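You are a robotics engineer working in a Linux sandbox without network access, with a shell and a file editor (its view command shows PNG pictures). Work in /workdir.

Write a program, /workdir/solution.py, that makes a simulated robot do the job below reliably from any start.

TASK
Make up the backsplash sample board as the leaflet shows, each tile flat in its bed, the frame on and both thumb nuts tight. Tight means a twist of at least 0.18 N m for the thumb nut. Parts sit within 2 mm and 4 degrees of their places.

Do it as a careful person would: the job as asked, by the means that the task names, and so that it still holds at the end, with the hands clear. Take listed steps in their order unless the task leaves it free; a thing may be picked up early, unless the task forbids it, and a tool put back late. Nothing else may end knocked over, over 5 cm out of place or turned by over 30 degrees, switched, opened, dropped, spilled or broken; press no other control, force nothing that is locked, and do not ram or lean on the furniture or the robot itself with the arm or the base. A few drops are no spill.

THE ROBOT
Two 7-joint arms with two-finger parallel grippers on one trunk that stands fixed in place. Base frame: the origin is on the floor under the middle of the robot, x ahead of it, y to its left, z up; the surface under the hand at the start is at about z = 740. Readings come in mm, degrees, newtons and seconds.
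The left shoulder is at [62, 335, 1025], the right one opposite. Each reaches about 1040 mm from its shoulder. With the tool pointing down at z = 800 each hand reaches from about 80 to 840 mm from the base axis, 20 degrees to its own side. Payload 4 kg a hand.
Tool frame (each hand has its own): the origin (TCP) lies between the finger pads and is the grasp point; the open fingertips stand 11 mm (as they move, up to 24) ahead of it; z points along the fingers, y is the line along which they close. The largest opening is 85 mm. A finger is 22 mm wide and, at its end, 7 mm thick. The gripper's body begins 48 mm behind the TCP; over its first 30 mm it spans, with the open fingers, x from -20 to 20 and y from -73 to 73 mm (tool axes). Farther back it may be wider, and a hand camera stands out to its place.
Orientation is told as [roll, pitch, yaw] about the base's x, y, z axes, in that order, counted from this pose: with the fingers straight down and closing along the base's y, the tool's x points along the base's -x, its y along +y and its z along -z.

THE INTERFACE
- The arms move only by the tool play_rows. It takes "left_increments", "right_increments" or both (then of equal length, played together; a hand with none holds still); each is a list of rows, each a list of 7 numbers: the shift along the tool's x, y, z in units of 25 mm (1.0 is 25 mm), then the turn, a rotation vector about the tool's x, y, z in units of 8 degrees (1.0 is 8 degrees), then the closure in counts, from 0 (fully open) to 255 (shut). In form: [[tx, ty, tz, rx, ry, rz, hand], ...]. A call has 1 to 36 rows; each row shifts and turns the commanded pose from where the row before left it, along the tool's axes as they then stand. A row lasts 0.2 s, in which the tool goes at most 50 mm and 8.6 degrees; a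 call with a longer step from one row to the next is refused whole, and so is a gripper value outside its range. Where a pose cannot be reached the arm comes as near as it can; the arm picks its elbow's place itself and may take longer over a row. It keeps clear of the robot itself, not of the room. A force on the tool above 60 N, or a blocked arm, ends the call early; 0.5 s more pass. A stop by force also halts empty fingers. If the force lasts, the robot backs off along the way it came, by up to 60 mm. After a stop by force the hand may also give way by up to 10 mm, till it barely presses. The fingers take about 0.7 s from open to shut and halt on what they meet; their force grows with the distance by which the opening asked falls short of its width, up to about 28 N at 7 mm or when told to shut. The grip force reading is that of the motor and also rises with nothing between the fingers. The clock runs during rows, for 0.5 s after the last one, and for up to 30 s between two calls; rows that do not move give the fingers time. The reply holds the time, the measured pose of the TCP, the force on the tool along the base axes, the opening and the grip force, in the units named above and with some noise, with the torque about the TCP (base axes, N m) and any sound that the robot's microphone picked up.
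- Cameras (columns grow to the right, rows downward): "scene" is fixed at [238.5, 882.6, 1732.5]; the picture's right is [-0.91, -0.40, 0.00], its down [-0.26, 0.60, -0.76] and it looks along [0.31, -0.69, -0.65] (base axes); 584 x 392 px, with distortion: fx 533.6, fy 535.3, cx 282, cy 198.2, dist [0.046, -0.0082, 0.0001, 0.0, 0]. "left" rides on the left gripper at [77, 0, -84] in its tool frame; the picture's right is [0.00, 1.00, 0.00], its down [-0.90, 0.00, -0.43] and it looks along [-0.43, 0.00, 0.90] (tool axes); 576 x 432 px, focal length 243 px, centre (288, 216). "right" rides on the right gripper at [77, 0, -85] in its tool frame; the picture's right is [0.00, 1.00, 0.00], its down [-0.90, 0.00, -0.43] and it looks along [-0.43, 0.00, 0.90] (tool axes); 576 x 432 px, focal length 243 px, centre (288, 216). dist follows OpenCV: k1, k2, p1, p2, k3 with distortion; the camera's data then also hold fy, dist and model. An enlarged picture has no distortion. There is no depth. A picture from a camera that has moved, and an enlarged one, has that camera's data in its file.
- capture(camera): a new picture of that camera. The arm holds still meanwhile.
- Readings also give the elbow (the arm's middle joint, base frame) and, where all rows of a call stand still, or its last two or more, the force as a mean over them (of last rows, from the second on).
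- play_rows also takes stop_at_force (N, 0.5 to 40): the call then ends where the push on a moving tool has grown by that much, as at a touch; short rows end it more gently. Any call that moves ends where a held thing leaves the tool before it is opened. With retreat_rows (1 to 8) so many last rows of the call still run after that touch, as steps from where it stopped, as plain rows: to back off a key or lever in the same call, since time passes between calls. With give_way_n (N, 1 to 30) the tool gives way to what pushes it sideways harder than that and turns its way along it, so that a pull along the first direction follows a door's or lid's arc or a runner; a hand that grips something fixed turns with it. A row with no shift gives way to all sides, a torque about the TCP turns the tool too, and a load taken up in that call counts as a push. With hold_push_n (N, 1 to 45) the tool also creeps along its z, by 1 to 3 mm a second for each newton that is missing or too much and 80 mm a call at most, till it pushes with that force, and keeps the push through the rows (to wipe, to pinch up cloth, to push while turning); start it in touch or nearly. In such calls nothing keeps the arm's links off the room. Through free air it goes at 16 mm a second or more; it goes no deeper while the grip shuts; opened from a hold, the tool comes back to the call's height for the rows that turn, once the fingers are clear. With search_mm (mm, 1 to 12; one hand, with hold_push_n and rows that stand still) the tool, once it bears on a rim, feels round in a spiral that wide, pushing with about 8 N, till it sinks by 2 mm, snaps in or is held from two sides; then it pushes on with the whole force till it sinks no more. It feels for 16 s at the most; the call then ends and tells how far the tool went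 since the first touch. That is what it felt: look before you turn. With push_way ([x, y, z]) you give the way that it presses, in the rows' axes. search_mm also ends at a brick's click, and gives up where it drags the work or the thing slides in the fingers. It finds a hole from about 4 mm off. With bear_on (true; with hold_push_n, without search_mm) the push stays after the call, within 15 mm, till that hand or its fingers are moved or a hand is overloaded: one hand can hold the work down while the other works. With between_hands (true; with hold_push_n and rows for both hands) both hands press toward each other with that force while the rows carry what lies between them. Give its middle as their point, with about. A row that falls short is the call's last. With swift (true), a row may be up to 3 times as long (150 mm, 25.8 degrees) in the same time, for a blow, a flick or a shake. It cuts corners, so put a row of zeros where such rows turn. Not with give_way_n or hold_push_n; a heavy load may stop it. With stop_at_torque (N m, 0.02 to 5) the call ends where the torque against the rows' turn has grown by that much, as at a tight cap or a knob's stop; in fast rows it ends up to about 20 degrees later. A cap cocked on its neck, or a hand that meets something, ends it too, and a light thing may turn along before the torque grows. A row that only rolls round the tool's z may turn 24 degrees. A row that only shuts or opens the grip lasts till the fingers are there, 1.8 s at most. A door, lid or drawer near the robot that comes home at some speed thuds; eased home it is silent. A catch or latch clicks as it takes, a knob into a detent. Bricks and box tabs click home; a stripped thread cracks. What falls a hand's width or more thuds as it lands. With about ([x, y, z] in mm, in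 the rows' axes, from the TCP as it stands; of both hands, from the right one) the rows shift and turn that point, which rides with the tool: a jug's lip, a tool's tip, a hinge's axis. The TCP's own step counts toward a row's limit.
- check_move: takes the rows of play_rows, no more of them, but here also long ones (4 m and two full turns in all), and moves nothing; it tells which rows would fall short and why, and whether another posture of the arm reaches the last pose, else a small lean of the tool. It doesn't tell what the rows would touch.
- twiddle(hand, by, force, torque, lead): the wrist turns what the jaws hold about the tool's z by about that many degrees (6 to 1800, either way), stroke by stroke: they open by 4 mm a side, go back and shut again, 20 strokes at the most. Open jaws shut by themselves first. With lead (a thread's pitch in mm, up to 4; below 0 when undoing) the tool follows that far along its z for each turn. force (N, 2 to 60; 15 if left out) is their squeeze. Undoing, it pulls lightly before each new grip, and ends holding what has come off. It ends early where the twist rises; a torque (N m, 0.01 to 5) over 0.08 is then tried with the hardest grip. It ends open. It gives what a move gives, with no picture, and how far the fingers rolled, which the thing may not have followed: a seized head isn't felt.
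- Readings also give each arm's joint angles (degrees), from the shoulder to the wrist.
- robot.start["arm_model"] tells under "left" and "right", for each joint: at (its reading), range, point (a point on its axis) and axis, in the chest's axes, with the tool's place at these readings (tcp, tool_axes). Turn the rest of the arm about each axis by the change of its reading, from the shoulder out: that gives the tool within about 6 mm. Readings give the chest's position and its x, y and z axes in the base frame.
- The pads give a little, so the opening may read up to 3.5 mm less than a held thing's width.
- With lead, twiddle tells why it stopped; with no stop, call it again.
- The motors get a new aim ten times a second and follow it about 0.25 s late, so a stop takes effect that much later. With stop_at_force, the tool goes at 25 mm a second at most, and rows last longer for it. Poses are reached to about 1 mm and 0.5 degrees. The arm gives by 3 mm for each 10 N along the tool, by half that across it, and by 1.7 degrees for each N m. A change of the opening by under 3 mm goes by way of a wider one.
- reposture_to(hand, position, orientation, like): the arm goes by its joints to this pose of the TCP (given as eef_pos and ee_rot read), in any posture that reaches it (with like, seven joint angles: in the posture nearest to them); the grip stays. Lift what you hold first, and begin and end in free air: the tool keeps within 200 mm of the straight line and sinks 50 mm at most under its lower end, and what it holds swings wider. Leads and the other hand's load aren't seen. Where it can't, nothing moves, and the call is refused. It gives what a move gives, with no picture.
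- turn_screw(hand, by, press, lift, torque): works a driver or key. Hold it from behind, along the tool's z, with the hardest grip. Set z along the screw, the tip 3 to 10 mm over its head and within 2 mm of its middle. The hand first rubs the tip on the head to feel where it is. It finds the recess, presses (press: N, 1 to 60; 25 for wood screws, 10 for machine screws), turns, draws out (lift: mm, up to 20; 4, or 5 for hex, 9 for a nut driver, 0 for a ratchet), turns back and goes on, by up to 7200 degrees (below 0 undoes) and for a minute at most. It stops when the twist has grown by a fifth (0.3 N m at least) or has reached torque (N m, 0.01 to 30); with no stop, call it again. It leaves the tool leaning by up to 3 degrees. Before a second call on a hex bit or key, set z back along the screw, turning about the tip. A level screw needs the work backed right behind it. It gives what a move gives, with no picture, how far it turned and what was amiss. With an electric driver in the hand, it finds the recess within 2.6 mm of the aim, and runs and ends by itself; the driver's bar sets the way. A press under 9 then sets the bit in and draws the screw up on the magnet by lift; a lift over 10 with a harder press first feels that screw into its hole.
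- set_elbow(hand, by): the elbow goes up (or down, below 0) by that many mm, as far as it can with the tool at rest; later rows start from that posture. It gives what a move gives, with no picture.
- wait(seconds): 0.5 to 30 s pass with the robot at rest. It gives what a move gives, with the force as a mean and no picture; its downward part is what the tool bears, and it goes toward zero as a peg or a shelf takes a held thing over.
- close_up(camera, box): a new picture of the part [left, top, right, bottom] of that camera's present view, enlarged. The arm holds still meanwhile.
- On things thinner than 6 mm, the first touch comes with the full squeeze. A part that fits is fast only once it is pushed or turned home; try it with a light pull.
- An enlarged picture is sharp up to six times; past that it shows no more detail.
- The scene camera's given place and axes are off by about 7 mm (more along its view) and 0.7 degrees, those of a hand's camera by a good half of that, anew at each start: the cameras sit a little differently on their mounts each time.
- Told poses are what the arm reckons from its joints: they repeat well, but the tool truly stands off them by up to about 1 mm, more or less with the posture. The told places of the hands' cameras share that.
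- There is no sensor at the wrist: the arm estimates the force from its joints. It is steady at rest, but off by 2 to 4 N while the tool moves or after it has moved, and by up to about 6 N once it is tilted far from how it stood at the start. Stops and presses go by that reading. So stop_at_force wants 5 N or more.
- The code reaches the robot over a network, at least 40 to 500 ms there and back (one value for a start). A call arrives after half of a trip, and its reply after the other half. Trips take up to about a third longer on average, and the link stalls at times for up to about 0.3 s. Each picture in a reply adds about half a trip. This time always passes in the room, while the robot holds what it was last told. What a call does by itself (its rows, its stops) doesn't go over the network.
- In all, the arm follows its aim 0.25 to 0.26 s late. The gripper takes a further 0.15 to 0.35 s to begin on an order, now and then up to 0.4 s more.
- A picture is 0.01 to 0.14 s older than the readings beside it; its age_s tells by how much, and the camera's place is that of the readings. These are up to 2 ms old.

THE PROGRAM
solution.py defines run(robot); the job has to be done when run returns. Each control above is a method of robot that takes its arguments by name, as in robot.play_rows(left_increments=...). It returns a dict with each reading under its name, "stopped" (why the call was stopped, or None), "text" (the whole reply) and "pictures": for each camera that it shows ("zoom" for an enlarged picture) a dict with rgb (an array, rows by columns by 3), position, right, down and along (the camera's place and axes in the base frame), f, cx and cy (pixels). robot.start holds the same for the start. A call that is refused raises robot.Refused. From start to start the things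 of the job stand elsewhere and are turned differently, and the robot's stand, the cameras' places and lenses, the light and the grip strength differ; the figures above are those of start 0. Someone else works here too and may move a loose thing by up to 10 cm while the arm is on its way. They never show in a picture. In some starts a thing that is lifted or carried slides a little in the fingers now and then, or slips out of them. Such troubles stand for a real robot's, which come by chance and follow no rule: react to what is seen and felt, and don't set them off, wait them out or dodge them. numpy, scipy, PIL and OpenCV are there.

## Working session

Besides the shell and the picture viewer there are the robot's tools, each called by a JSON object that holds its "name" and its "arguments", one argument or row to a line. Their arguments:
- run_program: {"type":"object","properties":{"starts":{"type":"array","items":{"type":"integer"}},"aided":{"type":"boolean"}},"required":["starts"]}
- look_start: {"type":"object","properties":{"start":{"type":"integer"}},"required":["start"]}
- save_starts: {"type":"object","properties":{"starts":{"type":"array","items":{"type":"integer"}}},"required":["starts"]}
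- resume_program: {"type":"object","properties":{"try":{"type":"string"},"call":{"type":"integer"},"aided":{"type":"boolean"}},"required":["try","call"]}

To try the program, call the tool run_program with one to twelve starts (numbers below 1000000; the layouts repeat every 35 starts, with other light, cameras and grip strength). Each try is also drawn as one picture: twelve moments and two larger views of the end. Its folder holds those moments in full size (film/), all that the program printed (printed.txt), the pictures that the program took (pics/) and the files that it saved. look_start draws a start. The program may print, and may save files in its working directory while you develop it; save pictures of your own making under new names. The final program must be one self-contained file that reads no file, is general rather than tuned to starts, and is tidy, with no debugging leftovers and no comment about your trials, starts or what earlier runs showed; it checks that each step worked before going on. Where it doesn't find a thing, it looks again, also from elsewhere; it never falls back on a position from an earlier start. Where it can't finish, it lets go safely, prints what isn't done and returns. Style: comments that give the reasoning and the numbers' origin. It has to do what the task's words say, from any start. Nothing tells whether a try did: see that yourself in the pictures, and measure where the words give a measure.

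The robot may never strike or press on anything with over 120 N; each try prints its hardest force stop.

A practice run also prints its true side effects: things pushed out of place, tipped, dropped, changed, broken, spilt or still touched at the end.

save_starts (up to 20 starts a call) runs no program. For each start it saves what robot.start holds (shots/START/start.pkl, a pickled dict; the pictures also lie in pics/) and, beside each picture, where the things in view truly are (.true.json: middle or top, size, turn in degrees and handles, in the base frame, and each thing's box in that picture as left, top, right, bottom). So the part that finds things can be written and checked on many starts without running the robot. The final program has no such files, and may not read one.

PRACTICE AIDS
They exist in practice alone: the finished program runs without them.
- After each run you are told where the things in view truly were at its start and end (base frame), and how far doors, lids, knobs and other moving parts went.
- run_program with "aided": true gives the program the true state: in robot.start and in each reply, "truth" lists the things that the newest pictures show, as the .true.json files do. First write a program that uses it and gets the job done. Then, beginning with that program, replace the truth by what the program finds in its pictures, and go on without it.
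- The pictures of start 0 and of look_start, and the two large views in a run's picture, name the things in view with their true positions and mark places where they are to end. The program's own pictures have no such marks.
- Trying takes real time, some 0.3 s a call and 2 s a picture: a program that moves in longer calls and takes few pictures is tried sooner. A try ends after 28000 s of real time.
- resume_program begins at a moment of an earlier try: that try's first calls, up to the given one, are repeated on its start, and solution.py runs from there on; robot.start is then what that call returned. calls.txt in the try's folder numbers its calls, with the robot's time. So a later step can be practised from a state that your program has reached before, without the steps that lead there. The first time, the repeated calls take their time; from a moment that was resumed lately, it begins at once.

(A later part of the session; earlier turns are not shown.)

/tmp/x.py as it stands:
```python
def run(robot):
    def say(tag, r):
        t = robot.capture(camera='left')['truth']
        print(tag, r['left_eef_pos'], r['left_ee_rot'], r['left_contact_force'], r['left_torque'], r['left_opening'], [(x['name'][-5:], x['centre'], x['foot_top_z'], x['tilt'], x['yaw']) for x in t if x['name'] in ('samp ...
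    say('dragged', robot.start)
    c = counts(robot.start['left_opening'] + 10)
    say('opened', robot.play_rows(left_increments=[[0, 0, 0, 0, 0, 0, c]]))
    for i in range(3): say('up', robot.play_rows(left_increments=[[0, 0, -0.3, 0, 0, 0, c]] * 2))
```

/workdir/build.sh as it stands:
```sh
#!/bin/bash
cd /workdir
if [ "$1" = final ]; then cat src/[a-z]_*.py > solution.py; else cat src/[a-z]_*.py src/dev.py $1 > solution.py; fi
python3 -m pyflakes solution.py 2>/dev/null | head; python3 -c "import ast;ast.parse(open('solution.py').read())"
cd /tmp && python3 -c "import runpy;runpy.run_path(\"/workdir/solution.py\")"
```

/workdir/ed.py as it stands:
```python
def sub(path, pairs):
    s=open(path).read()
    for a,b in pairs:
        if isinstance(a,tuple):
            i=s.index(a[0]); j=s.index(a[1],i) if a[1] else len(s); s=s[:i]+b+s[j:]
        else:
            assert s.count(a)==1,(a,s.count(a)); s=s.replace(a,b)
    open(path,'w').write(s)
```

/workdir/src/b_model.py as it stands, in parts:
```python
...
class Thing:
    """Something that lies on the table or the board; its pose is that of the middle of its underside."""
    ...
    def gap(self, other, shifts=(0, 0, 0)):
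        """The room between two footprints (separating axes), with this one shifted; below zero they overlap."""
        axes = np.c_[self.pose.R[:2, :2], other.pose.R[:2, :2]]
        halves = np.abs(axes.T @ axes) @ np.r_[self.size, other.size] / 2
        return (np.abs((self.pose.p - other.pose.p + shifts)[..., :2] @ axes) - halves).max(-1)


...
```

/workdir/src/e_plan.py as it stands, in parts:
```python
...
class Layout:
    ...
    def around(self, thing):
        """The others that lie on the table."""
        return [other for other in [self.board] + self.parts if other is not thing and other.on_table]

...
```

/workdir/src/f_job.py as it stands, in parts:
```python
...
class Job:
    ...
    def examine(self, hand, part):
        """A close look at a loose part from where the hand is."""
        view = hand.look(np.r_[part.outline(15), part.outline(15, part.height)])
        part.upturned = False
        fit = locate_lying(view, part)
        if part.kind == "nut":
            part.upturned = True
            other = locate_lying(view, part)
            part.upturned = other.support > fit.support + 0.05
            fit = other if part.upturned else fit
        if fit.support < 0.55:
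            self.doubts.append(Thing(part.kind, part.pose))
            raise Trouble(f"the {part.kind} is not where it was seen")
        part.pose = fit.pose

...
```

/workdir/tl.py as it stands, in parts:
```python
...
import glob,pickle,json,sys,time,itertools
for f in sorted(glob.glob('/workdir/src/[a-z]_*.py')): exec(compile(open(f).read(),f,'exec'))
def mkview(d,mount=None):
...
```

```bash
cd /workdir; cat > /tmp/e3.py <<'E'
import sys; sys.path.insert(0,'/workdir')
from ed import sub
sub('src/f_job.py',[
("""        if fit.support < 0.55:
            self.doubts.append(Thing(part.kind, part.pose))
""","""        # A leaning fit with nothing to lean on is a chance likeness, as when the part has been moved half out of view.
        lying = Thing(part.kind, fit.pose)
        borne = lying.on_table or not part.on_table or any(lying.gap(other) < 3 for other in self.layout.around(part))
        if fit.support < 0.55 or not borne:
            self.doubts.append(Thing(part.kind, part.pose))
"""),
])
E
python3 /tmp/e3.py; cat t9.py; nproc
```

```text
from tl import *
import lay
class FakeHand:
    def __init__(s,n): s.name=n;s.side=1 if n=='left' else -1;s.shoulder=np.array([62,335*s.side,1025.]);s.load=None
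def kind_of(t,seen):
    n=t['name'];l=t['size'][0]
    if 'trav' in n: return 'travertine'
    for k in('frame','nut','board','slate','marble'):
        if k in n: return k
    if 'glass' in n: return {40:'short black',64:'medium amber'}.get(l) or ('long amber' if 'long amber' not in seen else 'long black')
class Mock(Job):
    def __init__(s,T,rng):
        s.left,s.right=s.hands=[FakeHand('left'),FakeHand('right')];s.layout=Layout(s.hands);s.done=[];s.set_down=None;s.astray=[];s.doubts=[];s.acts=[];s.moved=np.zeros(3)
        ks=[];s.rng=rng
        for t in T:
            k=kind_of(t,ks);ks.append(k)
            if k=='board': s.layout.board=Thing(k,tp(t))
            elif k: s.layout.parts.append(Thing(k,tp(t).shifted(np.r_[rng.normal(0,1.2,2),0])))
        if int(sys.argv[1])>=1000:
            old=list(s.layout.parts); ys=[p.pose.p[1] for p in old if p.kind not in('frame','nut')]; xs=min(p.outline()[:,0].min() for p in old+[s.board])
            sh=np.r_[0,rng.uniform(-40,40),0]
            for p in old+[s.board]: p.pose=p.pose.shifted(sh)
            new=[p for p in old if p.kind in('frame','nut')]
            for p in old:
                if p in new: continue
                for _ in range(3000):
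                    p.pose=flat([rng.triangular(520,560,950),rng.uniform(min(ys)-30,s.board.pose.p[1]+50)+sh[1],740],rng.uniform(0,180))
                    if p.outline()[:,0].min()>max(xs,510) and all(p.gap(q)>18 for q in new+[s.board]) and not(p.pose.p[0]>800 and abs(p.pose.p[1]-s.board.pose.p[1])<230): break
                new.append(p)
        need=[st[0] for st in STEPS]
        for p in s.layout.parts: need.remove(p.kind)
        s.missing=need
        pts=np.concatenate([t.outline(-12) for t in s.layout.parts+[s.board]])
        X,Y=(CORNER+CELL*np.stack(np.indices(CELLS),-1)).transpose(2,0,1)
        front=542 if pts[:,0].min()>545 else 492
        s.layout.add_table((X>front)&(Y>pts[:,1].min())&(Y<pts[:,1].max())&~((X>s.board.outline()[:,0].max()+25)&(X>815)&(abs(Y-s.board.pose.p[1])<200)))
    def pick(s,h,p,g,yaw=None): assert in_reach(h,p.pose(g.p),-1); s.layout.parts.remove(p); s.acts.append(h.name[0].upper()+(f'[{g.p[0]:.0f}]' if g.p[0] else ''))
    def transfer(s,hand,part,place): s.acts.append('e' if s.ctx!='h' else 'h'); part.pose=place.shifted(np.r_[s.rng.normal(0,1,2),0])
    def hand_over(s,part,hands): s.ctx='h'; Job.hand_over(s,part,hands)
    def slide(s,hand,part,sh): s.acts.append(f'd({part.kind[:2]}{np.linalg.norm(sh):.0f})'); part.pose=flat(part.pose.p+sh+np.r_[s.rng.normal(0,1.5,2),0],part.pose.yaw+s.rng.normal(0,1 if part.kind=='frame' else 4))
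    def clear_away(s,b,kc,depth=0):
        if sys.argv[2:]: print(depth,[(p.kind,p.pose.p[:2].round(),len(s.layout.able(p))) for p in b],[(z.kind,z.pose.p[:2].round()) for z in kc[-1:]])
        s.ctx='e'; Job.clear_away(s,b,kc,depth)
    def pull_board(s,sh): s.acts.append(f'B{sh[:2].astype(int).tolist()}'); s.board.pose=flat(s.board.pose.p+sh+np.r_[s.rng.normal(0,2,2),0],s.board.pose.yaw+s.rng.normal(0,2)); s.moved+=sh; s.acts.append(f'o{-5-s.layout.edge_room(s.board,(0,0,0)):.0f} ')
    lay_tile=put_frame=put_nut=lambda s,h,st:setattr(s,'set_down',Thing(st[0],s.home(st)))
    check_tile=check_frame=check_nut=lambda s,st:None
for n in (map(int,sys.argv[2:]) if sys.argv[2:] else range(35)):
    t0=time.time();m=Mock(lay.things(n),np.random.default_rng(n+int(sys.argv[1])))
    try:
        for i in range(100):
            ahead=[st for st in STEPS if st not in m.done]
            if not ahead: break
            if ahead[0][0] in m.missing and not [p for p in m.layout.parts if p.kind==ahead[0][0]] and not m.set_down: m.done.append(ahead[0]);m.acts.append('-');continue
            m.advance(ahead[0])
        else: m.acts.append('LOOP')
    except Trouble as t: m.acts.append(f'TROUBLE {t}')
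    print(n,''.join(m.acts),round(np.linalg.norm(m.moved)),f'{time.time()-t0:.1f}s')
2
```

```bash
cd /workdir; python3 t9.py 1 > /tmp/p1.txt & python3 t9.py 1001 > /tmp/p2.txt; wait; cut -c1-150 /tmp/p1.txt; grep -c . /tmp/p2.txt; grep -E "TROUBLE|LOOP" /tmp/p2.txt | cut -c1-200
```

```text
0 RRRRRRRRd(tr30)Rd(tr150)RLLd(nu143)hR 0 0.3s
1 eB[-48, 0]o-25 RRd(sl76)RRRRRRd(tr10)Rd(tr170)RLLhR 48 0.8s
2 eB[-64, 0]o-53 Rd(tr40)RRRRRRRd(tr170)Rd(tr201)RLLhR 64 0.7s
3 eeB[-120, 0]o7 ehLRhLRRRLd(me157)RRRLLL 120 1.6s
4 B[-32, 0]o-13 ehLRhLd(sh63)RRd(ma30)RRd(me153)RRd(tr160)RLLL 32 0.7s
5 B[-72, 24]o15 RhLRRhLd(ma95)RRLRd(tr98)RLB[0, 136]o21 Ld(nu36)L 175 0.6s
6 B[-40, -24]o15 RRd(sl81)Rd(sh70)RRRRRRd(tr102)RLB[0, -80]o15 LhR 111 0.5s
7 B[-64, -8]o-1 eehLRRRRd(ma20)RRRRd(tr114)RLL- 64 0.8s
8 eB[-40, 0]o-71 LLLed(sh85)hLLhLLed(me155)LLd(tr45)hLLLL 40 1.5s
9 B[-64, 0]o7 ehLRRd(sh110)RRRRRd(tr54)Rd(tr41)RLLL 64 0.7s
10 eB[-96, 0]o-1 ehLRRRRRRLRRLLL 96 1.0s
11 eB[-80, -8]o3 ed(me51)hLRRd(sh80)LRRLRd(tr20)Rd(tr92)RLLd(nu50)L 80 1.2s
12 eeB[-80, -8]o-3 eehLRRLRRRRd(tr60)Rd(tr76)RLLL 80 1.8s
13 eB[-88, -16]o-9 RRRRRRRRd(tr41)Rd(tr82)RLLhR 89 0.8s
14 B[-24, 8]o15 RRhLRRhLRLd(tr67)hLd(tr100)RLB[0, 160]o19 LL 170 0.5s
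15 eB[-88, 0]o-37 eehLRhLRRhLd(tr70)d(lo94)RRRRLLL 88 1.3s
16 B[-32, 8]o-17 RRRRRRRRRd(tr140)RLLd(nu42)hR 33 0.4s
17 B[-32, 0]o-53 hLhLhLd(tr54)d(sh184)LLhLhLLhLd(tr36)RLLL 32 0.9s
18 eB[-88, 8]o3 eehLRRRRRRRd(tr60)Rd(tr70)RLLL 88 1.1s
19 B[-40, -24]o15 RhLRd(sh100)RhLd(ma60)RRLRd(tr50)RLB[0, 112]o15 LL 97 0.6s
20 eB[-24, 16]o-63 ehLd(tr40)hLhLLLhLhLLd(tr184)hLd(tr143)RLLL 29 1.4s
21 B[-16, -16]o-13 RRd(sl170)RRRRRRRd(tr95)RLB[-24, -104]o7 hRd(nu76)hR 126 0.5s
22 eB[-48, -80]o7 RRRd(tr63)d(sh122)RRRed(lo67)RRRd(tr200)RLB[-8, -128]o11 RhR 215 0.9s
23 eB[-80, -8]o13 eehLRRd(sh149)RRRRRd(tr58)Rd(tr90)RLLL 80 1.2s
24 eB[-80, -32]o1 RRRd(sh73)RRLd(lo211)RRRd(tr100)RLLL 86 0.8s
25 eeB[-88, -24]o-11 RRRRRRRRd(tr40)Rd(tr133)RLLhR 91 1.1s
26 B[-32, 8]o19 Rd(tr143)RRd(sh240)RRRRRd(tr28)Rd(tr187)RLhRL 33 0.4s
27 B[-24, 8]o-11 hLRLd(sh175)LLhLhLLd(tr114)Ld(tr219)LLeB[-24, 56]o21 LL 80 0.7s
28 eB[-24, 0]o-31 RRRRRRRRd(tr92)Rd(tr110)RLLd(nu136)hR 24 0.7s
29 eB[-80, 0]o5 ehLRRLRRd(lo50)RRd(tr20)Rd(tr160)RLLL 80 1.0s
30 eeB[-56, -16]o-29 Rd(tr40)RRRRRRRd(tr150)Rd(tr72)RLLhR 58 1.0s
31 eB[-56, 24]o-63 ehLhLLLLhLhLLd(tr158)Ld(tr120)RL[-25]Ld(nu89)L 61 1.3s
32 B[-8, 16]o-59 hLhLhLLLhLd(lo204)LLd(tr60)hLd(tr42)RLLL 18 0.8s
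33 B[-80, 8]o1 ehLRhLd(sh144)RRRLRd(tr140)Rd(tr40)RLLL 80 0.8s
34 eeB[-96, 24]o9 Rd(tr157)RRRRRRRd(tr136)Rd(tr126)RLLd(nu36)hR 99 0.8s
35
```

```bash
cd /workdir; echo "MOST_TROUBLES = 10" > /tmp/x.py; ./build.sh /tmp/x.py; rm -rf src_v5; cp -r src src_v5
```

```text
(no output)
```

{"name": "run_program", "arguments": {
  "starts": [13,14,16,17,18,23,24,25,28,29,30,32],
  "aided": true
}}

```text
start 13: the program ran to its end; ended at 1504 s after 687 calls; force stops 0; side effects: none; picture: runs/022_start13/film.png
truly, at the start (base frame, mm): sample board middle [692.0, -16.0, 762.0], turned -86.0 degrees; travertine tile middle [671.0, -233.0, 745.0], turned -84.0 degrees; travertine tile middle [829.0, -411.0, 745.0], turned 98.0 degrees; medium slate strip middle [585.0, -399.0, 745.0], turned -98.0 degrees; short glass strip middle [532.0, -167.0, 745.0], turned 136.0 degrees; long glass strip middle [526.0, -367.0, 745.0], turned -89.0 degrees; short marble strip middle [699.0, -335.0, 745.0], turned -171.0 degrees; long glass strip middle [593.0, -297.0, 745.0], turned -75.0 degrees; medium glass strip middle [536.0, -249.0, 745.0], turned -83.0 degrees; travertine tile middle [790.0, -240.0, 745.0], turned 101.0 degrees; travertine tile middle [706.0, -422.0, 745.0], turned 38.0 degrees; sample frame middle [672.0, 258.0, 744.0], turned 3.0 degrees; thumb nut middle [622.0, 432.0, 747.0], turned 112.0 degrees; thumb nut middle [507.0, 393.0, 747.0], turned 70.0 degrees; model end wall middle [610.0, -537.0, 780.0], turned 0.0 degrees; model partition middle [610.0, -579.0, 780.0], turned 0.0 degrees
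truly, at the end (base frame, mm): sample board middle [601.0, -22.0, 762.0], turned -89.0 degrees; travertine tile middle [654.0, 31.0, 759.0], turned -89.0 degrees; travertine tile middle [547.0, -76.0, 759.0], turned 91.0 degrees; medium slate strip middle [613.0, 48.0, 759.0], turned -89.0 degrees; short glass strip middle [614.0, -8.0, 759.0], turned -89.0 degrees; long glass strip middle [616.0, -78.0, 759.0], turned -89.0 degrees; short marble strip middle [586.0, 60.0, 759.0], turned -89.0 degrees; long glass strip middle [586.0, -10.0, 759.0], turned -89.0 degrees; medium glass strip middle [588.0, -93.0, 759.0], turned -89.0 degrees; travertine tile middle [546.0, 29.0, 759.0], turned 91.0 degrees; travertine tile middle [656.0, -73.0, 759.0], turned 91.0 degrees; sample frame middle [601.0, -23.0, 769.0], turned 91.0 degrees; thumb nut middle [603.0, -144.0, 780.0], turned 66.0 degrees; thumb nut middle [599.0, 100.0, 780.0], turned 71.0 degrees; model end wall middle [610.0, -537.0, 780.0], turned 0.0 degrees; model partition middle [610.0, -579.0, 780.0], turned 0.0 degrees
Working on the travertine at (52, 54): the travertine is not where it was seen. Looking again.
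Working on the travertine at (52, 54): the right arm stopped in row 22 (right hand): the held thing left the tool; the commanded pose is now the measured one. Looking again.
The board is made up: ten tiles, the frame, both nuts tight.

start 14: the program ran to its end; ended at 1419 s after 648 calls; force stops 0; side effects: none; picture: runs/022_start14/film.png
truly, at the start (base frame, mm): sample board middle [646.0, 34.0, 762.0], turned -174.0 degrees; travertine tile middle [663.0, -152.0, 745.0], turned -101.0 degrees; travertine tile middle [592.0, -312.0, 745.0], turned 3.0 degrees; medium slate strip middle [682.0, -396.0, 745.0], turned 72.0 degrees; short glass strip middle [610.0, -406.0, 745.0], turned 98.0 degrees; long glass strip middle [534.0, -389.0, 745.0], turned 155.0 degrees; short marble strip middle [747.0, -316.0, 745.0], turned -119.0 degrees; long glass strip middle [591.0, -176.0, 745.0], turned -93.0 degrees; medium glass strip middle [534.0, -178.0, 745.0], turned -72.0 degrees; travertine tile middle [796.0, -156.0, 745.0], turned -81.0 degrees; travertine tile middle [854.0, -350.0, 745.0], turned -83.0 degrees; sample frame middle [698.0, 292.0, 744.0], turned -10.0 degrees; thumb nut middle [699.0, 459.0, 747.0], turned 148.0 degrees; thumb nut middle [624.0, 456.0, 747.0], turned -53.0 degrees; model end wall middle [610.0, -487.0, 780.0], turned 0.0 degrees; model partition middle [610.0, -529.0, 780.0], turned 0.0 degrees
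truly, at the end (base frame, mm): sample board middle [620.0, 161.0, 762.0], turned -176.0 degrees; travertine tile middle [675.0, 110.0, 759.0], turned -176.0 degrees; travertine tile middle [572.0, 103.0, 759.0], turned 4.0 degrees; medium slate strip middle [690.0, 152.0, 759.0], turned 4.0 degrees; short glass strip middle [635.0, 148.0, 759.0], turned -176.0 degrees; long glass strip middle [565.0, 143.0, 759.0], turned -176.0 degrees; short marble strip middle [700.0, 180.0, 759.0], turned -176.0 degrees; long glass strip middle [631.0, 175.0, 759.0], turned -176.0 degrees; medium glass strip middle [550.0, 169.0, 759.0], turned 4.0 degrees; travertine tile middle [668.0, 218.0, 759.0], turned 4.0 degrees; travertine tile middle [564.0, 211.0, 759.0], turned 4.0 degrees; sample frame middle [619.0, 162.0, 769.0], turned 4.0 degrees; thumb nut middle [498.0, 152.0, 780.0], turned 140.0 degrees; thumb nut middle [742.0, 169.0, 780.0], turned -96.0 degrees; model partition middle [610.0, -529.0, 780.0], turned 0.0 degrees; model end wall middle [610.0, -487.0, 780.0], turned 0.0 degrees
The board is made up: ten tiles, the frame, both nuts tight.

start 16: the program ran to its end; ended at 1339 s after 581 calls; force stops 0; side effects: none; picture: runs/022_start16/film.png
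truly, at the start (base frame, mm): sample board middle [665.0, -108.0, 762.0], turned -98.0 degrees; travertine tile middle [672.0, -369.0, 745.0], turned -79.0 degrees; travertine tile middle [679.0, -484.0, 745.0], turned 179.0 degrees; medium slate strip middle [617.0, -566.0, 745.0], turned -156.0 degrees; short glass strip middle [511.0, -247.0, 745.0], turned -50.0 degrees; long glass strip middle [522.0, -435.0, 745.0], turned -60.0 degrees; short marble strip middle [526.0, -559.0, 745.0], turned -81.0 degrees; long glass strip middle [591.0, -450.0, 745.0], turned -96.0 degrees; medium glass strip middle [562.0, -325.0, 745.0], turned 146.0 degrees; travertine tile middle [760.0, -343.0, 745.0], turned -97.0 degrees; travertine tile middle [887.0, -396.0, 745.0], turned 131.0 degrees; sample frame middle [653.0, 178.0, 744.0], turned 6.0 degrees; thumb nut middle [627.0, 333.0, 747.0], turned -159.0 degrees; thumb nut middle [778.0, 366.0, 747.0], turned -124.0 degrees; model end wall middle [610.0, -637.0, 780.0], turned 0.0 degrees; model partition middle [610.0, -679.0, 780.0], turned 0.0 degrees
truly, at the end (base frame, mm): sample board middle [631.0, -93.0, 762.0], turned -96.0 degrees; travertine tile middle [690.0, -47.0, 759.0], turned -96.0 degrees; travertine tile middle [582.0, -36.0, 759.0], turned -96.0 degrees; medium slate strip middle [652.0, -24.0, 759.0], turned -97.0 degrees; short glass strip middle [646.0, -80.0, 759.0], turned -97.0 degrees; long glass strip middle [638.0, -150.0, 759.0], turned -96.0 degrees; short marble strip middle [626.0, -10.0, 759.0], turned -96.0 degrees; long glass strip middle [618.0, -79.0, 759.0], turned -97.0 degrees; medium glass strip middle [609.0, -161.0, 759.0], turned 83.0 degrees; travertine tile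 middle [679.0, -150.0, 759.0], turned -96.0 degrees; travertine tile middle [571.0, -139.0, 759.0], turned 83.0 degrees; sample frame middle [630.0, -94.0, 769.0], turned 84.0 degrees; thumb nut middle [644.0, 28.0, 780.0], turned -166.0 degrees; thumb nut middle [617.0, -214.0, 780.0], turned -132.0 degrees; model end wall middle [610.0, -637.0, 780.0], turned 0.0 degrees; model partition middle [610.0, -679.0, 780.0], turned 0.0 degrees
The board is made up: ten tiles, the frame, both nuts tight.

start 17: the program ran to its end; ended at 1473 s after 658 calls; force stops 0; side effects: none; picture: runs/022_start17/film.png
truly, at the start (base frame, mm): sample board middle [689.0, 141.0, 762.0], turned -97.0 degrees; travertine tile middle [667.0, -80.0, 745.0], turned -94.0 degrees; travertine tile middle [667.0, -268.0, 745.0], turned -100.0 degrees; medium slate strip middle [599.0, -309.0, 745.0], turned -91.0 degrees; short glass strip middle [823.0, -78.0, 745.0], turned 28.0 degrees; long glass strip middle [540.0, -138.0, 745.0], turned -93.0 degrees; short marble strip middle [517.0, -266.0, 745.0], turned 57.0 degrees; long glass strip middle [586.0, -149.0, 745.0], turned -89.0 degrees; medium glass strip middle [529.0, -26.0, 745.0], turned 116.0 degrees; travertine tile middle [743.0, -105.0, 745.0], turned -90.0 degrees; travertine tile middle [766.0, -286.0, 745.0], turned 55.0 degrees; sample frame middle [703.0, 425.0, 744.0], turned -6.0 degrees; thumb nut middle [519.0, 376.0, 747.0], turned 176.0 degrees; thumb nut middle [690.0, 581.0, 747.0], turned 44.0 degrees; model end wall middle [610.0, -387.0, 780.0], turned 0.0 degrees; model partition middle [610.0, -429.0, 780.0], turned 0.0 degrees
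truly, at the end (base frame, mm): sample board middle [666.0, 138.0, 762.0], turned -99.0 degrees; travertine tile middle [727.0, 181.0, 759.0], turned -99.0 degrees; travertine tile middle [712.0, 77.0, 759.0], turned -99.0 degrees; medium slate strip middle [690.0, 204.0, 759.0], turned -99.0 degrees; short glass strip middle [682.0, 149.0, 759.0], turned 81.0 degrees; long glass strip middle [670.0, 80.0, 759.0], turned -99.0 degrees; short marble strip middle [666.0, 220.0, 759.0], turned 81.0 degrees; long glass strip middle [655.0, 151.0, 759.0], turned -99.0 degrees; medium glass strip middle [642.0, 71.0, 759.0], turned 82.0 degrees; travertine tile middle [621.0, 197.0, 759.0], turned -99.0 degrees; travertine tile middle [605.0, 95.0, 759.0], turned 81.0 degrees; sample frame middle [665.0, 137.0, 769.0], turned -99.0 degrees; thumb nut middle [647.0, 17.0, 780.0], turned 39.0 degrees; model partition middle [610.0, -429.0, 780.0], turned 0.0 degrees; model end wall middle [610.0, -387.0, 780.0], turned 0.0 degrees; model door wall middle [685.0, -513.0, 780.0], turned 0.0 degrees
The board is made up: ten tiles, the frame, both nuts tight.

start 18: the program ran to its end; ended at 1466 s after 694 calls; force stops 0; side effects: none; picture: runs/022_start18/film.png
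truly, at the start (base frame, mm): sample board middle [682.0, 33.0, 762.0], turned -88.0 degrees; travertine tile middle [691.0, -183.0, 745.0], turned -37.0 degrees; travertine tile middle [697.0, -320.0, 745.0], turned 15.0 degrees; medium slate strip middle [542.0, -405.0, 745.0], turned -121.0 degrees; short glass strip middle [582.0, -148.0, 745.0], turned 126.0 degrees; long glass strip middle [534.0, -308.0, 745.0], turned -72.0 degrees; short marble strip middle [622.0, -411.0, 745.0], turned -168.0 degrees; long glass strip middle [600.0, -272.0, 745.0], turned -92.0 degrees; medium glass strip middle [522.0, 42.0, 745.0], turned 65.0 degrees; travertine tile middle [799.0, -194.0, 745.0], turned 100.0 degrees; travertine tile middle [821.0, -323.0, 745.0], turned -81.0 degrees; sample frame middle [654.0, 326.0, 744.0], turned 9.0 degrees; thumb nut middle [513.0, 472.0, 747.0], turned -174.0 degrees; thumb nut middle [731.0, 482.0, 747.0], turned -112.0 degrees; model end wall middle [610.0, -487.0, 780.0], turned 0.0 degrees; model partition middle [610.0, -529.0, 780.0], turned 0.0 degrees
truly, at the end (base frame, mm): sample board middle [616.0, 40.0, 762.0], turned -84.0 degrees; travertine tile middle [664.0, 97.0, 759.0], turned -84.0 degrees; travertine tile middle [675.0, -6.0, 759.0], turned 96.0 degrees; medium slate strip middle [622.0, 111.0, 759.0], turned -84.0 degrees; short glass strip middle [628.0, 55.0, 759.0], turned 96.0 degrees; long glass strip middle [635.0, -15.0, 759.0], turned -84.0 degrees; short marble strip middle [594.0, 120.0, 759.0], turned -84.0 degrees; long glass strip middle [601.0, 50.0, 759.0], turned -84.0 degrees; medium glass strip middle [610.0, -31.0, 759.0], turned 96.0 degrees; travertine tile middle [556.0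, 86.0, 759.0], turned 96.0 degrees; travertine tile middle [567.0, -18.0, 759.0], turned -84.0 degrees; sample frame middle [615.0, 40.0, 769.0], turned 96.0 degrees; thumb nut middle [603.0, 161.0, 780.0], turned 120.0 degrees; thumb nut middle [628.0, -82.0, 780.0], turned -153.0 degrees; model partition middle [610.0, -529.0, 780.0], turned 0.0 degrees; model end wall middle [610.0, -487.0, 780.0], turned 0.0 degrees
Working on the travertine at (-52, 54): the fingers did not come down beside the medium amber. Looking again.
Working on the long amber at (56, 13.5): the right arm stopped in row 7 (right hand): the held thing left the tool; the commanded pose is now the measured one. Looking again.
Working on the nut at (-122, 0): the left arm stopped in row 19 (left hand): the held thing left the tool; the commanded pose is now the measured one. Looking again.
The board is made up: ten tiles, the frame, both nuts tight.

start 23: the program ran to its end; ended at 1444 s after 637 calls; force stops 0; side effects: none; picture: runs/022_start23/film.png
truly, at the start (base frame, mm): sample board middle [665.0, 40.0, 762.0], turned -90.0 degrees; travertine tile middle [667.0, -203.0, 745.0], turned -79.0 degrees; travertine tile middle [665.0, -325.0, 745.0], turned -92.0 degrees; medium slate strip middle [540.0, -396.0, 745.0], turned -132.0 degrees; short glass strip middle [819.0, -11.0, 745.0], turned -18.0 degrees; long glass strip middle [532.0, -238.0, 745.0], turned 101.0 degrees; short marble strip middle [745.0, -390.0, 745.0], turned 158.0 degrees; long glass strip middle [592.0, -279.0, 745.0], turned -107.0 degrees; medium glass strip middle [529.0, -74.0, 745.0], turned -101.0 degrees; travertine tile middle [796.0, -196.0, 745.0], turned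 -24.0 degrees; travertine tile middle [843.0, -346.0, 745.0], turned -138.0 degrees; sample frame middle [692.0, 294.0, 744.0], turned 0.0 degrees; thumb nut middle [505.0, 448.0, 747.0], turned -60.0 degrees; thumb nut middle [646.0, 470.0, 747.0], turned -12.0 degrees; model end wall middle [610.0, -487.0, 780.0], turned 0.0 degrees; model partition middle [610.0, -529.0, 780.0], turned 0.0 degrees
truly, at the end (base frame, mm): sample board middle [584.0, 1.0, 762.0], turned -94.0 degrees; travertine tile middle [642.0, 49.0, 759.0], turned -94.0 degrees; travertine tile middle [634.0, -54.0, 759.0], turned -94.0 degrees; medium slate strip middle [603.0, 70.0, 759.0], turned -94.0 degrees; short glass strip middle [599.0, 14.0, 759.0], turned -95.0 degrees; long glass strip middle [594.0, -56.0, 759.0], turned 86.0 degrees; short marble strip middle [576.0, 84.0, 759.0], turned 86.0 degrees; long glass strip middle [571.0, 14.0, 759.0], turned -94.0 degrees; medium glass strip middle [566.0, -67.0, 759.0], turned -94.0 degrees; travertine tile middle [534.0, 57.0, 759.0], turned -94.0 degrees; travertine tile middle [527.0, -47.0, 759.0], turned -94.0 degrees; sample frame middle [584.0, 2.0, 769.0], turned 86.0 degrees; thumb nut middle [593.0, 123.0, 780.0], turned -103.0 degrees; thumb nut middle [575.0, -120.0, 780.0], turned -56.0 degrees; model partition middle [610.0, -529.0, 780.0], turned 0.0 degrees; model end wall middle [610.0, -487.0, 780.0], turned 0.0 degrees
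Working on the travertine at (-52, 54): the medium amber is not in the fingers. Looking again.
Working on the slate at (-70, 13.5): the right arm stopped in row 27 (right hand): the held thing left the tool; the commanded pose is now the measured one. Looking again.
The board is made up: ten tiles, the frame, both nuts tight.

start 24: the program ran to its end; ended at 1359 s after 592 calls; force stops 0; side effects: none; picture: runs/022_start24/film.png
truly, at the start (base frame, mm): sample board middle [670.0, 19.0, 762.0], turned -90.0 degrees; travertine tile middle [711.0, -206.0, 745.0], turned 24.0 degrees; travertine tile middle [659.0, -348.0, 745.0], turned -90.0 degrees; medium slate strip middle [574.0, -377.0, 745.0], turned -66.0 degrees; short glass strip middle [816.0, -258.0, 745.0], turned 71.0 degrees; long glass strip middle [602.0, -248.0, 745.0], turned -92.0 degrees; short marble strip middle [523.0, -41.0, 745.0], turned -156.0 degrees; long glass strip middle [914.0, -308.0, 745.0], turned -70.0 degrees; medium glass strip middle [537.0, -205.0, 745.0], turned 5.0 degrees; travertine tile middle [813.0, -116.0, 745.0], turned 95.0 degrees; travertine tile middle [741.0, -323.0, 745.0], turned -95.0 degrees; sample frame middle [681.0, 284.0, 744.0], turned 2.0 degrees; thumb nut middle [532.0, 462.0, 747.0], turned 102.0 degrees; thumb nut middle [641.0, 458.0, 747.0], turned -100.0 degrees; model end wall middle [610.0, -487.0, 780.0], turned 0.0 degrees; model partition middle [610.0, -529.0, 780.0], turned 0.0 degrees
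truly, at the end (base frame, mm): sample board middle [604.0, -18.0, 762.0], turned -91.0 degrees; travertine tile middle [660.0, 33.0, 759.0], turned 89.0 degrees; travertine tile middle [657.0, -72.0, 759.0], turned -91.0 degrees; medium slate strip middle [619.0, 52.0, 759.0], turned -91.0 degrees; short glass strip middle [618.0, -5.0, 759.0], turned 89.0 degrees; long glass strip middle [617.0, -75.0, 759.0], turned -91.0 degrees; short marble strip middle [592.0, 64.0, 759.0], turned -92.0 degrees; long glass strip middle [591.0, -6.0, 759.0], turned -91.0 degrees; medium glass strip middle [589.0, -88.0, 759.0], turned 88.0 degrees; travertine tile middle [549.0, -69.0, 759.0], turned 88.0 degrees; travertine tile middle [551.0, 35.0, 759.0], turned -91.0 degrees; sample frame middle [604.0, -19.0, 769.0], turned 89.0 degrees; thumb nut middle [601.0, -140.0, 780.0], turned 59.0 degrees; thumb nut middle [607.0, 104.0, 780.0], turned -149.0 degrees; model partition middle [610.0, -529.0, 780.0], turned 0.0 degrees; model end wall middle [610.0, -487.0, 780.0], turned 0.0 degrees
The board is made up: ten tiles, the frame, both nuts tight.

start 25: the program ran to its end; ended at 1439 s after 671 calls; force stops 0; side effects: none; picture: runs/022_start25/film.png
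truly, at the start (base frame, mm): sample board middle [698.0, -17.0, 762.0], turned -79.0 degrees; travertine tile middle [658.0, -242.0, 745.0], turned -96.0 degrees; travertine tile middle [717.0, -410.0, 745.0], turned -114.0 degrees; medium slate strip middle [592.0, -447.0, 745.0], turned -179.0 degrees; short glass strip middle [539.0, -253.0, 745.0], turned -85.0 degrees; long glass strip middle [526.0, -86.0, 745.0], turned 80.0 degrees; short marble strip middle [537.0, -332.0, 745.0], turned 43.0 degrees; long glass strip middle [592.0, -317.0, 745.0], turned -93.0 degrees; medium glass strip middle [537.0, 38.0, 745.0], turned -65.0 degrees; travertine tile middle [783.0, -227.0, 745.0], turned -16.0 degrees; travertine tile middle [880.0, -440.0, 745.0], turned -68.0 degrees; sample frame middle [717.0, 261.0, 744.0], turned 0.0 degrees; thumb nut middle [517.0, 132.0, 747.0], turned -10.0 degrees; thumb nut middle [528.0, 417.0, 747.0], turned 159.0 degrees; model end wall middle [610.0, -537.0, 780.0], turned 0.0 degrees; model partition middle [610.0, -579.0, 780.0], turned 0.0 degrees
truly, at the end (base frame, mm): sample board middle [646.0, -34.0, 762.0], turned -83.0 degrees; travertine tile middle [693.0, 24.0, 759.0], turned -83.0 degrees; travertine tile middle [706.0, -79.0, 759.0], turned -83.0 degrees; medium slate strip middle [650.0, 37.0, 759.0], turned 97.0 degrees; short glass strip middle [657.0, -19.0, 759.0], turned -83.0 degrees; long glass strip middle [666.0, -89.0, 759.0], turned 97.0 degrees; short marble strip middle [622.0, 45.0, 759.0], turned 97.0 degrees; long glass strip middle [631.0, -24.0, 759.0], turned -83.0 degrees; medium glass strip middle [641.0, -105.0, 759.0], turned -83.0 degrees; travertine tile middle [585.0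, 11.0, 759.0], turned -83.0 degrees; travertine tile middle [598.0, -93.0, 759.0], turned -83.0 degrees; sample frame middle [646.0, -34.0, 769.0], turned -83.0 degrees; thumb nut middle [631.0, 87.0, 780.0], turned -53.0 degrees; thumb nut middle [661.0, -156.0, 780.0], turned 112.0 degrees; model end wall middle [610.0, -537.0, 780.0], turned 0.0 degrees; model partition middle [610.0, -579.0, 780.0], turned 0.0 degrees
Working on the travertine at (-52, 54): the medium amber is not in the fingers. Looking again.
Working on the travertine at (-52, 54): the left arm stopped in row 7 (left hand): the held thing left the tool; the commanded pose is now the measured one. Looking again.
The board is made up: ten tiles, the frame, both nuts tight.

start 28: the program ran to its end; ended at 1431 s after 659 calls; force stops 0; side effects: none; picture: runs/022_start28/film.png
truly, at the start (base frame, mm): sample board middle [642.0, -62.0, 762.0], turned -93.0 degrees; travertine tile middle [663.0, -277.0, 745.0], turned -96.0 degrees; travertine tile middle [747.0, -343.0, 745.0], turned -97.0 degrees; medium slate strip middle [611.0, -439.0, 745.0], turned 53.0 degrees; short glass strip middle [584.0, -264.0, 745.0], turned -117.0 degrees; long glass strip middle [507.0, -179.0, 745.0], turned 88.0 degrees; short marble strip middle [533.0, -439.0, 745.0], turned -100.0 degrees; long glass strip middle [545.0, -532.0, 745.0], turned 171.0 degrees; medium glass strip middle [551.0, -354.0, 745.0], turned -58.0 degrees; travertine tile middle [812.0, -200.0, 745.0], turned 92.0 degrees; travertine tile middle [847.0, -480.0, 745.0], turned 94.0 degrees; sample frame middle [721.0, 228.0, 744.0], turned -6.0 degrees; thumb nut middle [671.0, 394.0, 747.0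], turned 170.0 degrees; thumb nut middle [796.0, 27.0, 747.0], turned -20.0 degrees; model end wall middle [610.0, -587.0, 780.0], turned 0.0 degrees; model partition middle [610.0, -629.0, 780.0], turned 0.0 degrees
truly, at the end (base frame, mm): sample board middle [624.0, -71.0, 762.0], turned -94.0 degrees; travertine tile middle [682.0, -23.0, 759.0], turned -94.0 degrees; travertine tile middle [674.0, -127.0, 759.0], turned -95.0 degrees; medium slate strip middle [643.0, -2.0, 759.0], turned 86.0 degrees; short glass strip middle [638.0, -58.0, 759.0], turned -94.0 degrees; long glass strip middle [633.0, -128.0, 759.0], turned -94.0 degrees; short marble strip middle [617.0, 11.0, 759.0], turned -94.0 degrees; long glass strip middle [611.0, -59.0, 759.0], turned 86.0 degrees; medium glass strip middle [605.0, -140.0, 759.0], turned -94.0 degrees; travertine tile middle [574.0, -15.0, 759.0], turned 86.0 degrees; travertine tile middle [566.0, -119.0, 759.0], turned 86.0 degrees; sample frame middle [624.0, -72.0, 769.0], turned -94.0 degrees; thumb nut middle [633.0, 50.0, 780.0], turned 126.0 degrees; thumb nut middle [615.0, -193.0, 780.0], turned -69.0 degrees; model end wall middle [610.0, -587.0, 780.0], turned 0.0 degrees; model partition middle [610.0, -629.0, 780.0], turned 0.0 degrees
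Working on the travertine at (-52, 54): something lies where the long amber was to go. Looking again.
Working on the travertine at (-52, -54): the fingers did not meet the travertine. Looking again.
Working on the nut at (122, 0): the nut is not where it was seen. Looking again.
The board is made up: ten tiles, the frame, both nuts tight.

start 29: the program ran to its end; ended at 1383 s after 632 calls; force stops 0; side effects: none; picture: runs/022_start29/film.png
truly, at the start (base frame, mm): sample board middle [668.0, 43.0, 762.0], turned -91.0 degrees; travertine tile middle [654.0, -166.0, 745.0], turned 139.0 degrees; travertine tile middle [672.0, -304.0, 745.0], turned -97.0 degrees; medium slate strip middle [608.0, -353.0, 745.0], turned -81.0 degrees; short glass strip middle [510.0, 94.0, 745.0], turned 13.0 degrees; long glass strip middle [550.0, -333.0, 745.0], turned -97.0 degrees; short marble strip middle [742.0, -364.0, 745.0], turned 139.0 degrees; long glass strip middle [786.0, -191.0, 745.0], turned -5.0 degrees; medium glass strip middle [545.0, -154.0, 745.0], turned -76.0 degrees; travertine tile middle [910.0, -258.0, 745.0], turned -140.0 degrees; travertine tile middle [772.0, -275.0, 745.0], turned 173.0 degrees; sample frame middle [680.0, 316.0, 744.0], turned 0.0 degrees; thumb nut middle [665.0, 458.0, 747.0], turned -161.0 degrees; thumb nut middle [508.0, 257.0, 747.0], turned -160.0 degrees; model end wall middle [610.0, -487.0, 780.0], turned 0.0 degrees; model partition middle [610.0, -529.0, 780.0], turned 0.0 degrees
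truly, at the end (base frame, mm): sample board middle [605.0, 41.0, 762.0], turned -97.0 degrees; travertine tile middle [665.0, 85.0, 759.0], turned 83.0 degrees; travertine tile middle [652.0, -18.0, 759.0], turned -97.0 degrees; medium slate strip middle [628.0, 108.0, 759.0], turned -97.0 degrees; short glass strip middle [620.0, 53.0, 759.0], turned 83.0 degrees; long glass strip middle [611.0, -17.0, 759.0], turned -98.0 degrees; short marble strip middle [603.0, 124.0, 759.0], turned 83.0 degrees; long glass strip middle [594.0, 54.0, 759.0], turned 83.0 degrees; medium glass strip middle [583.0, -27.0, 759.0], turned -98.0 degrees; travertine tile middle [545.0, -4.0, 759.0], turned -97.0 degrees; travertine tile middle [559.0, 99.0, 759.0], turned 83.0 degrees; sample frame middle [606.0, 40.0, 769.0], turned 82.0 degrees; thumb nut middle [589.0, -80.0, 780.0], turned -167.0 degrees; thumb nut middle [621.0, 161.0, 780.0], turned -164.0 degrees; model partition middle [610.0, -529.0, 780.0], turned 0.0 degrees; model end wall middle [610.0, -487.0, 780.0], turned 0.0 degrees
The board is made up: ten tiles, the frame, both nuts tight.

start 30: the program ran to its end; ended at 1667 s after 649 calls; force stops 0; side effects: none; picture: runs/022_start30/film.png
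truly, at the start (base frame, mm): sample board middle [685.0, -60.0, 762.0], turned -82.0 degrees; travertine tile middle [896.0, -305.0, 745.0], turned 102.0 degrees; travertine tile middle [656.0, -452.0, 745.0], turned -99.0 degrees; medium slate strip middle [571.0, -448.0, 745.0], turned -97.0 degrees; short glass strip middle [509.0, -61.0, 745.0], turned -126.0 degrees; long glass strip middle [521.0, -394.0, 745.0], turned -88.0 degrees; short marble strip middle [557.0, -264.0, 745.0], turned -51.0 degrees; long glass strip middle [649.0, -297.0, 745.0], turned 79.0 degrees; medium glass strip middle [530.0, -191.0, 745.0], turned -119.0 degrees; travertine tile middle [785.0, -281.0, 745.0], turned -98.0 degrees; travertine tile middle [810.0, -450.0, 745.0], turned -122.0 degrees; sample frame middle [665.0, 228.0, 744.0], turned -3.0 degrees; thumb nut middle [573.0, 382.0, 747.0], turned 56.0 degrees; thumb nut middle [725.0, 386.0, 747.0], turned -95.0 degrees; model end wall middle [610.0, -587.0, 780.0], turned 0.0 degrees; model partition middle [610.0, -629.0, 780.0], turned 0.0 degrees
truly, at the end (base frame, mm): sample board middle [635.0, -61.0, 762.0], turned -78.0 degrees; travertine tile middle [572.0, -21.0, 759.0], turned 102.0 degrees; travertine tile middle [677.0, 0.0, 759.0], turned -78.0 degrees; medium slate strip middle [634.0, 10.0, 759.0], turned -78.0 degrees; short glass strip middle [645.0, -44.0, 759.0], turned -78.0 degrees; long glass strip middle [659.0, -113.0, 759.0], turned -79.0 degrees; short marble strip middle [606.0, 17.0, 759.0], turned -78.0 degrees; long glass strip middle [620.0, -52.0, 759.0], turned 101.0 degrees; medium glass strip middle [636.0, -132.0, 759.0], turned -78.0 degrees; travertine tile middle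 [698.0, -101.0, 759.0], turned -78.0 degrees; travertine tile middle [592.0, -123.0, 759.0], turned -79.0 degrees; sample frame middle [636.0, -61.0, 769.0], turned -79.0 degrees; thumb nut middle [610.0, 58.0, 780.0], turned 50.0 degrees; thumb nut middle [659.0, -181.0, 780.0], turned -107.0 degrees; model end wall middle [610.0, -587.0, 780.0], turned 0.0 degrees; model partition middle [610.0, -629.0, 780.0], turned 0.0 degrees
Working on the travertine at (-52, 54): the medium amber is not in the fingers. Looking again.
The board is made up: ten tiles, the frame, both nuts tight.

start 32: the program ran to its end; ended at 1848 s after 807 calls; force stops 1, the hardest at 60 N; side effects: none; picture: runs/022_start32/film.png
truly, at the start (base frame, mm): sample board middle [668.0, 120.0, 762.0], turned -91.0 degrees; travertine tile middle [632.0, -99.0, 745.0], turned -88.0 degrees; travertine tile middle [579.0, -221.0, 745.0], turned -54.0 degrees; medium slate strip middle [499.0, -267.0, 745.0], turned -87.0 degrees; short glass strip middle [531.0, 145.0, 745.0], turned -179.0 degrees; long glass strip middle [558.0, -93.0, 745.0], turned -93.0 degrees; short marble strip middle [693.0, -211.0, 745.0], turned 5.0 degrees; long glass strip middle [809.0, -46.0, 745.0], turned 83.0 degrees; medium glass strip middle [523.0, 39.0, 745.0], turned -98.0 degrees; travertine tile middle [795.0, -168.0, 745.0], turned -72.0 degrees; travertine tile middle [773.0, -289.0, 745.0], turned -35.0 degrees; sample frame middle [662.0, 399.0, 744.0], turned 6.0 degrees; thumb nut middle [514.0, 214.0, 747.0], turned -109.0 degrees; thumb nut middle [657.0, 560.0, 747.0], turned -103.0 degrees; model end wall middle [610.0, -387.0, 780.0], turned 0.0 degrees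; model partition middle [610.0, -429.0, 780.0], turned 0.0 degrees
truly, at the end (base frame, mm): sample board middle [660.0, 134.0, 762.0], turned -92.0 degrees; travertine tile middle [716.0, 184.0, 759.0], turned -92.0 degrees; travertine tile middle [713.0, 80.0, 759.0], turned -92.0 degrees; medium slate strip middle [676.0, 204.0, 759.0], turned -92.0 degrees; short glass strip middle [674.0, 148.0, 759.0], turned -93.0 degrees; long glass strip middle [672.0, 77.0, 759.0], turned -91.0 degrees; short marble strip middle [649.0, 217.0, 759.0], turned -91.0 degrees; long glass strip middle [648.0, 146.0, 759.0], turned 89.0 degrees; medium glass strip middle [645.0, 64.0, 759.0], turned -92.0 degrees; travertine tile middle [607.0, 188.0, 759.0], turned -92.0 degrees; travertine tile middle [605.0, 84.0, 759.0], turned -91.0 degrees; sample frame middle [660.0, 134.0, 769.0], turned 88.0 degrees; thumb nut middle [657.0, 12.0, 780.0], turned -111.0 degrees; model partition middle [610.0, -429.0, 780.0], turned 0.0 degrees; model end wall middle [610.0, -382.0, 780.0], turned 0.0 degrees; model door wall middle [685.0, -513.0, 780.0], turned 0.0 degrees
Working on the travertine at (-52, 54): the left arm stopped in row 6 (left hand): the held thing left the tool; the commanded pose is now the measured one. Looking again.
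Working on the short black at (-14, 13.5): the short black is not where it was seen. Looking again.
Working on the short black at (-14, 13.5): the right arm stopped in row 8 (right hand): the force on the tool passed its limit at 60 N (the readings are from after the stop); the commanded pose is now the measured one. Looking again.
Working on the long amber at (56, 13.5): the long amber is not in the fingers. Looking again.
Working on the medium amber at (70, -13.5): the left arm stopped in row 7 (left hand): the held thing left the tool; the commanded pose is now the measured one. Looking again.
The board is made up: ten tiles, the frame, both nuts tight.
```

```bash
cd /workdir; for s in 23 25 30 18 28; do echo == $s; grep -B7 -A3 -E "TROUBLE (the medium amber is not in|the fingers did not|something lies)" runs/022_start$s/log.txt | cut -c1-210; done; grep "TRUTH ('nut" runs/022_start{17,32}/log.txt
```

```text
== 23
[0 0s]  > survey
[25 62s]   mount left [ 2.73  2.91  7.77 -0.11  0.1  -0.3 ] [664.7, 40.5, 740.0] y-90.2 t0.0
[33 82s]   mount right [ 1.85  1.82  3.89  0.09 -0.04 -0.3 ] [665.2, 40.9, 740.0] y-90.1 t0.0
[33 82s] found board@[665, 41, 740]/-90 frame@[690, 294, 741]/0 travertine@[844, -346, 740]/44 travertine@[666, -324, 740]/88 travertine@[668, -204, 740]/100 travertine@[796, -198, 740]/156 long amber@[534, -23
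[33 82s] > transfer right medium amber@[528, -72, 740]/80 [580.0, -190.0, 740.0] y-90.1 t0.0
[33 82s]   > pick right medium amber@[528, -72, 740]/80 [0.0, 0.0, 0.0] y0.0 t0.0
[35 90s]    fit medium amber  [v11] 10 [-1.37 -1.46 -1.51 -0.05 -0.06 -1.08] s1.00 n55
[40 98s]    TROUBLE the medium amber is not in the fingers
[40 98s] > let_go
[42 101s]  > survey
[56 130s] found board@[664, 40, 740]/-90 frame@[692, 294, 741]/0 travertine@[844, -346, 740]/44 travertine@[666, -326, 740]/88 travertine@[796, -198, 740]/156 travertine@[668, -204, 740]/104 long amber@[534, -2
== 25
[35 80s]   > pick right long amber@[528, -86, 740]/80 [0.0, 0.0, 0.0] y0.0 t0.0
[37 87s]    fit long amber  [v11] 10 [-0.31  2.13 -2.16 -0.1   0.33 -0.08] s0.98 n58
[41 95s]  picked ground -0.07 o 22.9 held [ 0.    0.   25.47] j [13.9, 50.8, -23.3, 88.8, 25.5, 45.4, 32.6]
[44 103s]  feel True 5.1
[46 107s] > transfer right medium amber@[538, 38, 740]/112 [560.0, -400.0, 740.0] y11.0 t0.0
[46 107s]   > pick right medium amber@[538, 38, 740]/112 [0.0, 0.0, 0.0] y0.0 t0.0
[51 115s]    fit medium amber  [v12] 10 [ 0.88  1.41 -1.63 -0.07  0.19  2.53] s1.00 n54
[58 125s]    TROUBLE the medium amber is not in the fingers
[58 125s] > let_go
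[60 128s]  > survey
[74 152s] found board@[698, -18, 740]/-79 frame@[716, 260, 741]/0 travertine@[718, -410, 740]/68 travertine@[660, -244, 740]/84 travertine@[784, -228, 740]/164 travertine@[882, -440, 740]/112 long amber@[652, -
== 30
[0 0s]  > survey
[24 70s]   mount left [-3.31  0.09  2.46 -0.18 -0.1  -0.32] [685.4, -60.3, 740.0] y-82.2 t0.0
[33 94s]   mount right [ 0.28 -3.18  6.7   0.49 -0.46  0.27] [685.3, -61.1, 740.0] y-82.6 t0.0
[33 94s] found board@[685, -61, 740]/-83 frame@[666, 226, 741]/178 travertine@[898, -308, 740]/100 travertine@[786, -282, 740]/80 travertine@[812, -452, 740]/56 travertine@[658, -454, 740]/80 long amber@[524, -
[33 94s] > transfer right medium amber@[534, -192, 740]/60 [590.0, -330.0, 740.0] y67.4 t0.0
[33 94s]   > pick right medium amber@[534, -192, 740]/60 [0.0, 0.0, 0.0] y0.0 t0.0
[35 102s]    fit medium amber  [v11] 10 [-1.6   3.09 -2.92 -0.01  0.41  0.63] s0.91 n39
[41 114s]    TROUBLE the medium amber is not in the fingers
[41 114s] > let_go
[43 118s]  > survey
[56 148s] found board@[686, -62, 740]/-83 frame@[666, 226, 741]/178 travertine@[898, -308, 740]/100 travertine@[786, -284, 740]/80 travertine@[810, -452, 740]/60 travertine@[658, -454, 740]/80 long amber@[524, 
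== 18
[53 117s]  fit board  [v12] 10 [-0.14 -1.21  0.21 -0.07 -0.   -0.58] s0.90 n219
[55 121s]  feel False -0.3
[60 130s]   > survey
[73 153s]  found board@[616, 38, 740]/-83 frame@[654, 326, 741]/8 travertine@[820, -324, 740]/100 travertine@[696, -322, 740]/16 travertine@[798, -196, 740]/100 travertine@[690, -184, 740]/140 long amber@[536, 
[73 153s] > transfer right medium amber@[540, -188, 740]/92 [660.0, -250.0, 740.0] y-52.7 t0.0
[73 153s]   > pick right medium amber@[540, -188, 740]/92 [0.0, 0.0, 0.0] y0.0 t0.0
[75 162s]    fit medium amber  [v18] 10 [-6.36  7.63 -2.91 -0.03 -0.21  0.1 ] s1.00 n46
[79 168s]    TROUBLE the fingers did not come down beside the medium amber
[79 168s] > let_go
[81 170s]  > survey
[94 193s] found board@[616, 38, 740]/-83 frame@[654, 324, 741]/8 travertine@[692, -184, 740]/144 travertine@[798, -196, 740]/100 travertine@[698, -322, 740]/16 travertine@[822, -324, 740]/100 long amber@[536, -
== 28
[34 81s]   mount right [1.19 2.43 5.34 0.45 0.14 0.66] [642.0, -62.8, 740.0] y-93.1 t0.0
[34 81s] found board@[642, -63, 740]/-93 frame@[720, 228, 741]/174 travertine@[664, -278, 740]/84 travertine@[746, -344, 740]/84 travertine@[812, -202, 740]/92 travertine@[848, -484, 740]/92 long amber@[510, -1
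[34 81s] > transfer right long amber@[510, -180, 740]/88 [540.0, -450.0, 740.0] y-93.1 t0.0
[34 81s]   > pick right long amber@[510, -180, 740]/88 [0.0, 0.0, 0.0] y0.0 t0.0
[36 89s]    fit long amber  [v11] 10 [ 0.36  2.9  -1.95 -0.08  0.22 -0.13] s1.00 n69
[43 99s]  picked ground 0.34 o 22.8 held [ 0.    0.   25.36] j [2.5, 46.8, -25.0, 99.9, 28.5, 40.0, 45.4]
[47 108s]  feel True 14.9
[47 108s]  TROUBLE something lies where the long amber was to go
[47 108s] > let_go
[52 120s]  > survey
[58 127s]    lean [v12,v13] long amber@[508, -180, 742]/88 [506.6, -179.4, 738.2] y87.3 t2.7 s1.00 n88
--
[397 629s]   fit board  [v73,v74] 6 [ 0.15  0.22 -0.62 -0.07  0.18 -0.02] s0.82 n183
[399 635s]   press -0.44
[402 640s]   press -0.64
[404 642s] TRUTH ('medium amber', 70, -13.5) [754.0, 764.0] 0 [-0.4  0.5]
[404 642s] > slide right travertine@[814, -202, 740]/92 [-70.0, -80.0, 0.0]
[407 648s]  fit travertine  [v75] 10 [ 1.85  0.59 -0.52 -0.58 -0.01 -0.82] s0.96 n92
[410 655s]  feel False 2.6
[410 655s]  TROUBLE the fingers did not meet the travertine
[410 655s] > let_go
[413 658s]  > survey
[426 684s] found board@[624, -70, 740]/-95 frame@[720, 228, 741]/174 travertine@[820, -266, 740]/92 travertine@[848, -482, 740]/92 nut@[672, 396, 736]/0 nut@[796, 28, 736]/0
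runs/022_start17/log.txt:[626 1245s] TRUTH ('nut', -122.0, 0) [773.0, 788.0] 0 [1.2 0.8]
runs/022_start17/log.txt:[653 1463s] TRUTH ('nut', 122.0, 0) [773.0, 788.0] 0 [1.7 0.5]
runs/022_start32/log.txt:[771 1613s] TRUTH ('nut', -122.0, 0) [773.0, 788.0] 0 [0.8 0.1]
runs/022_start32/log.txt:[803 1838s] TRUTH ('nut', 122.0, 0) [773.0, 788.0] 0 [ 0.2 -0.3]
```

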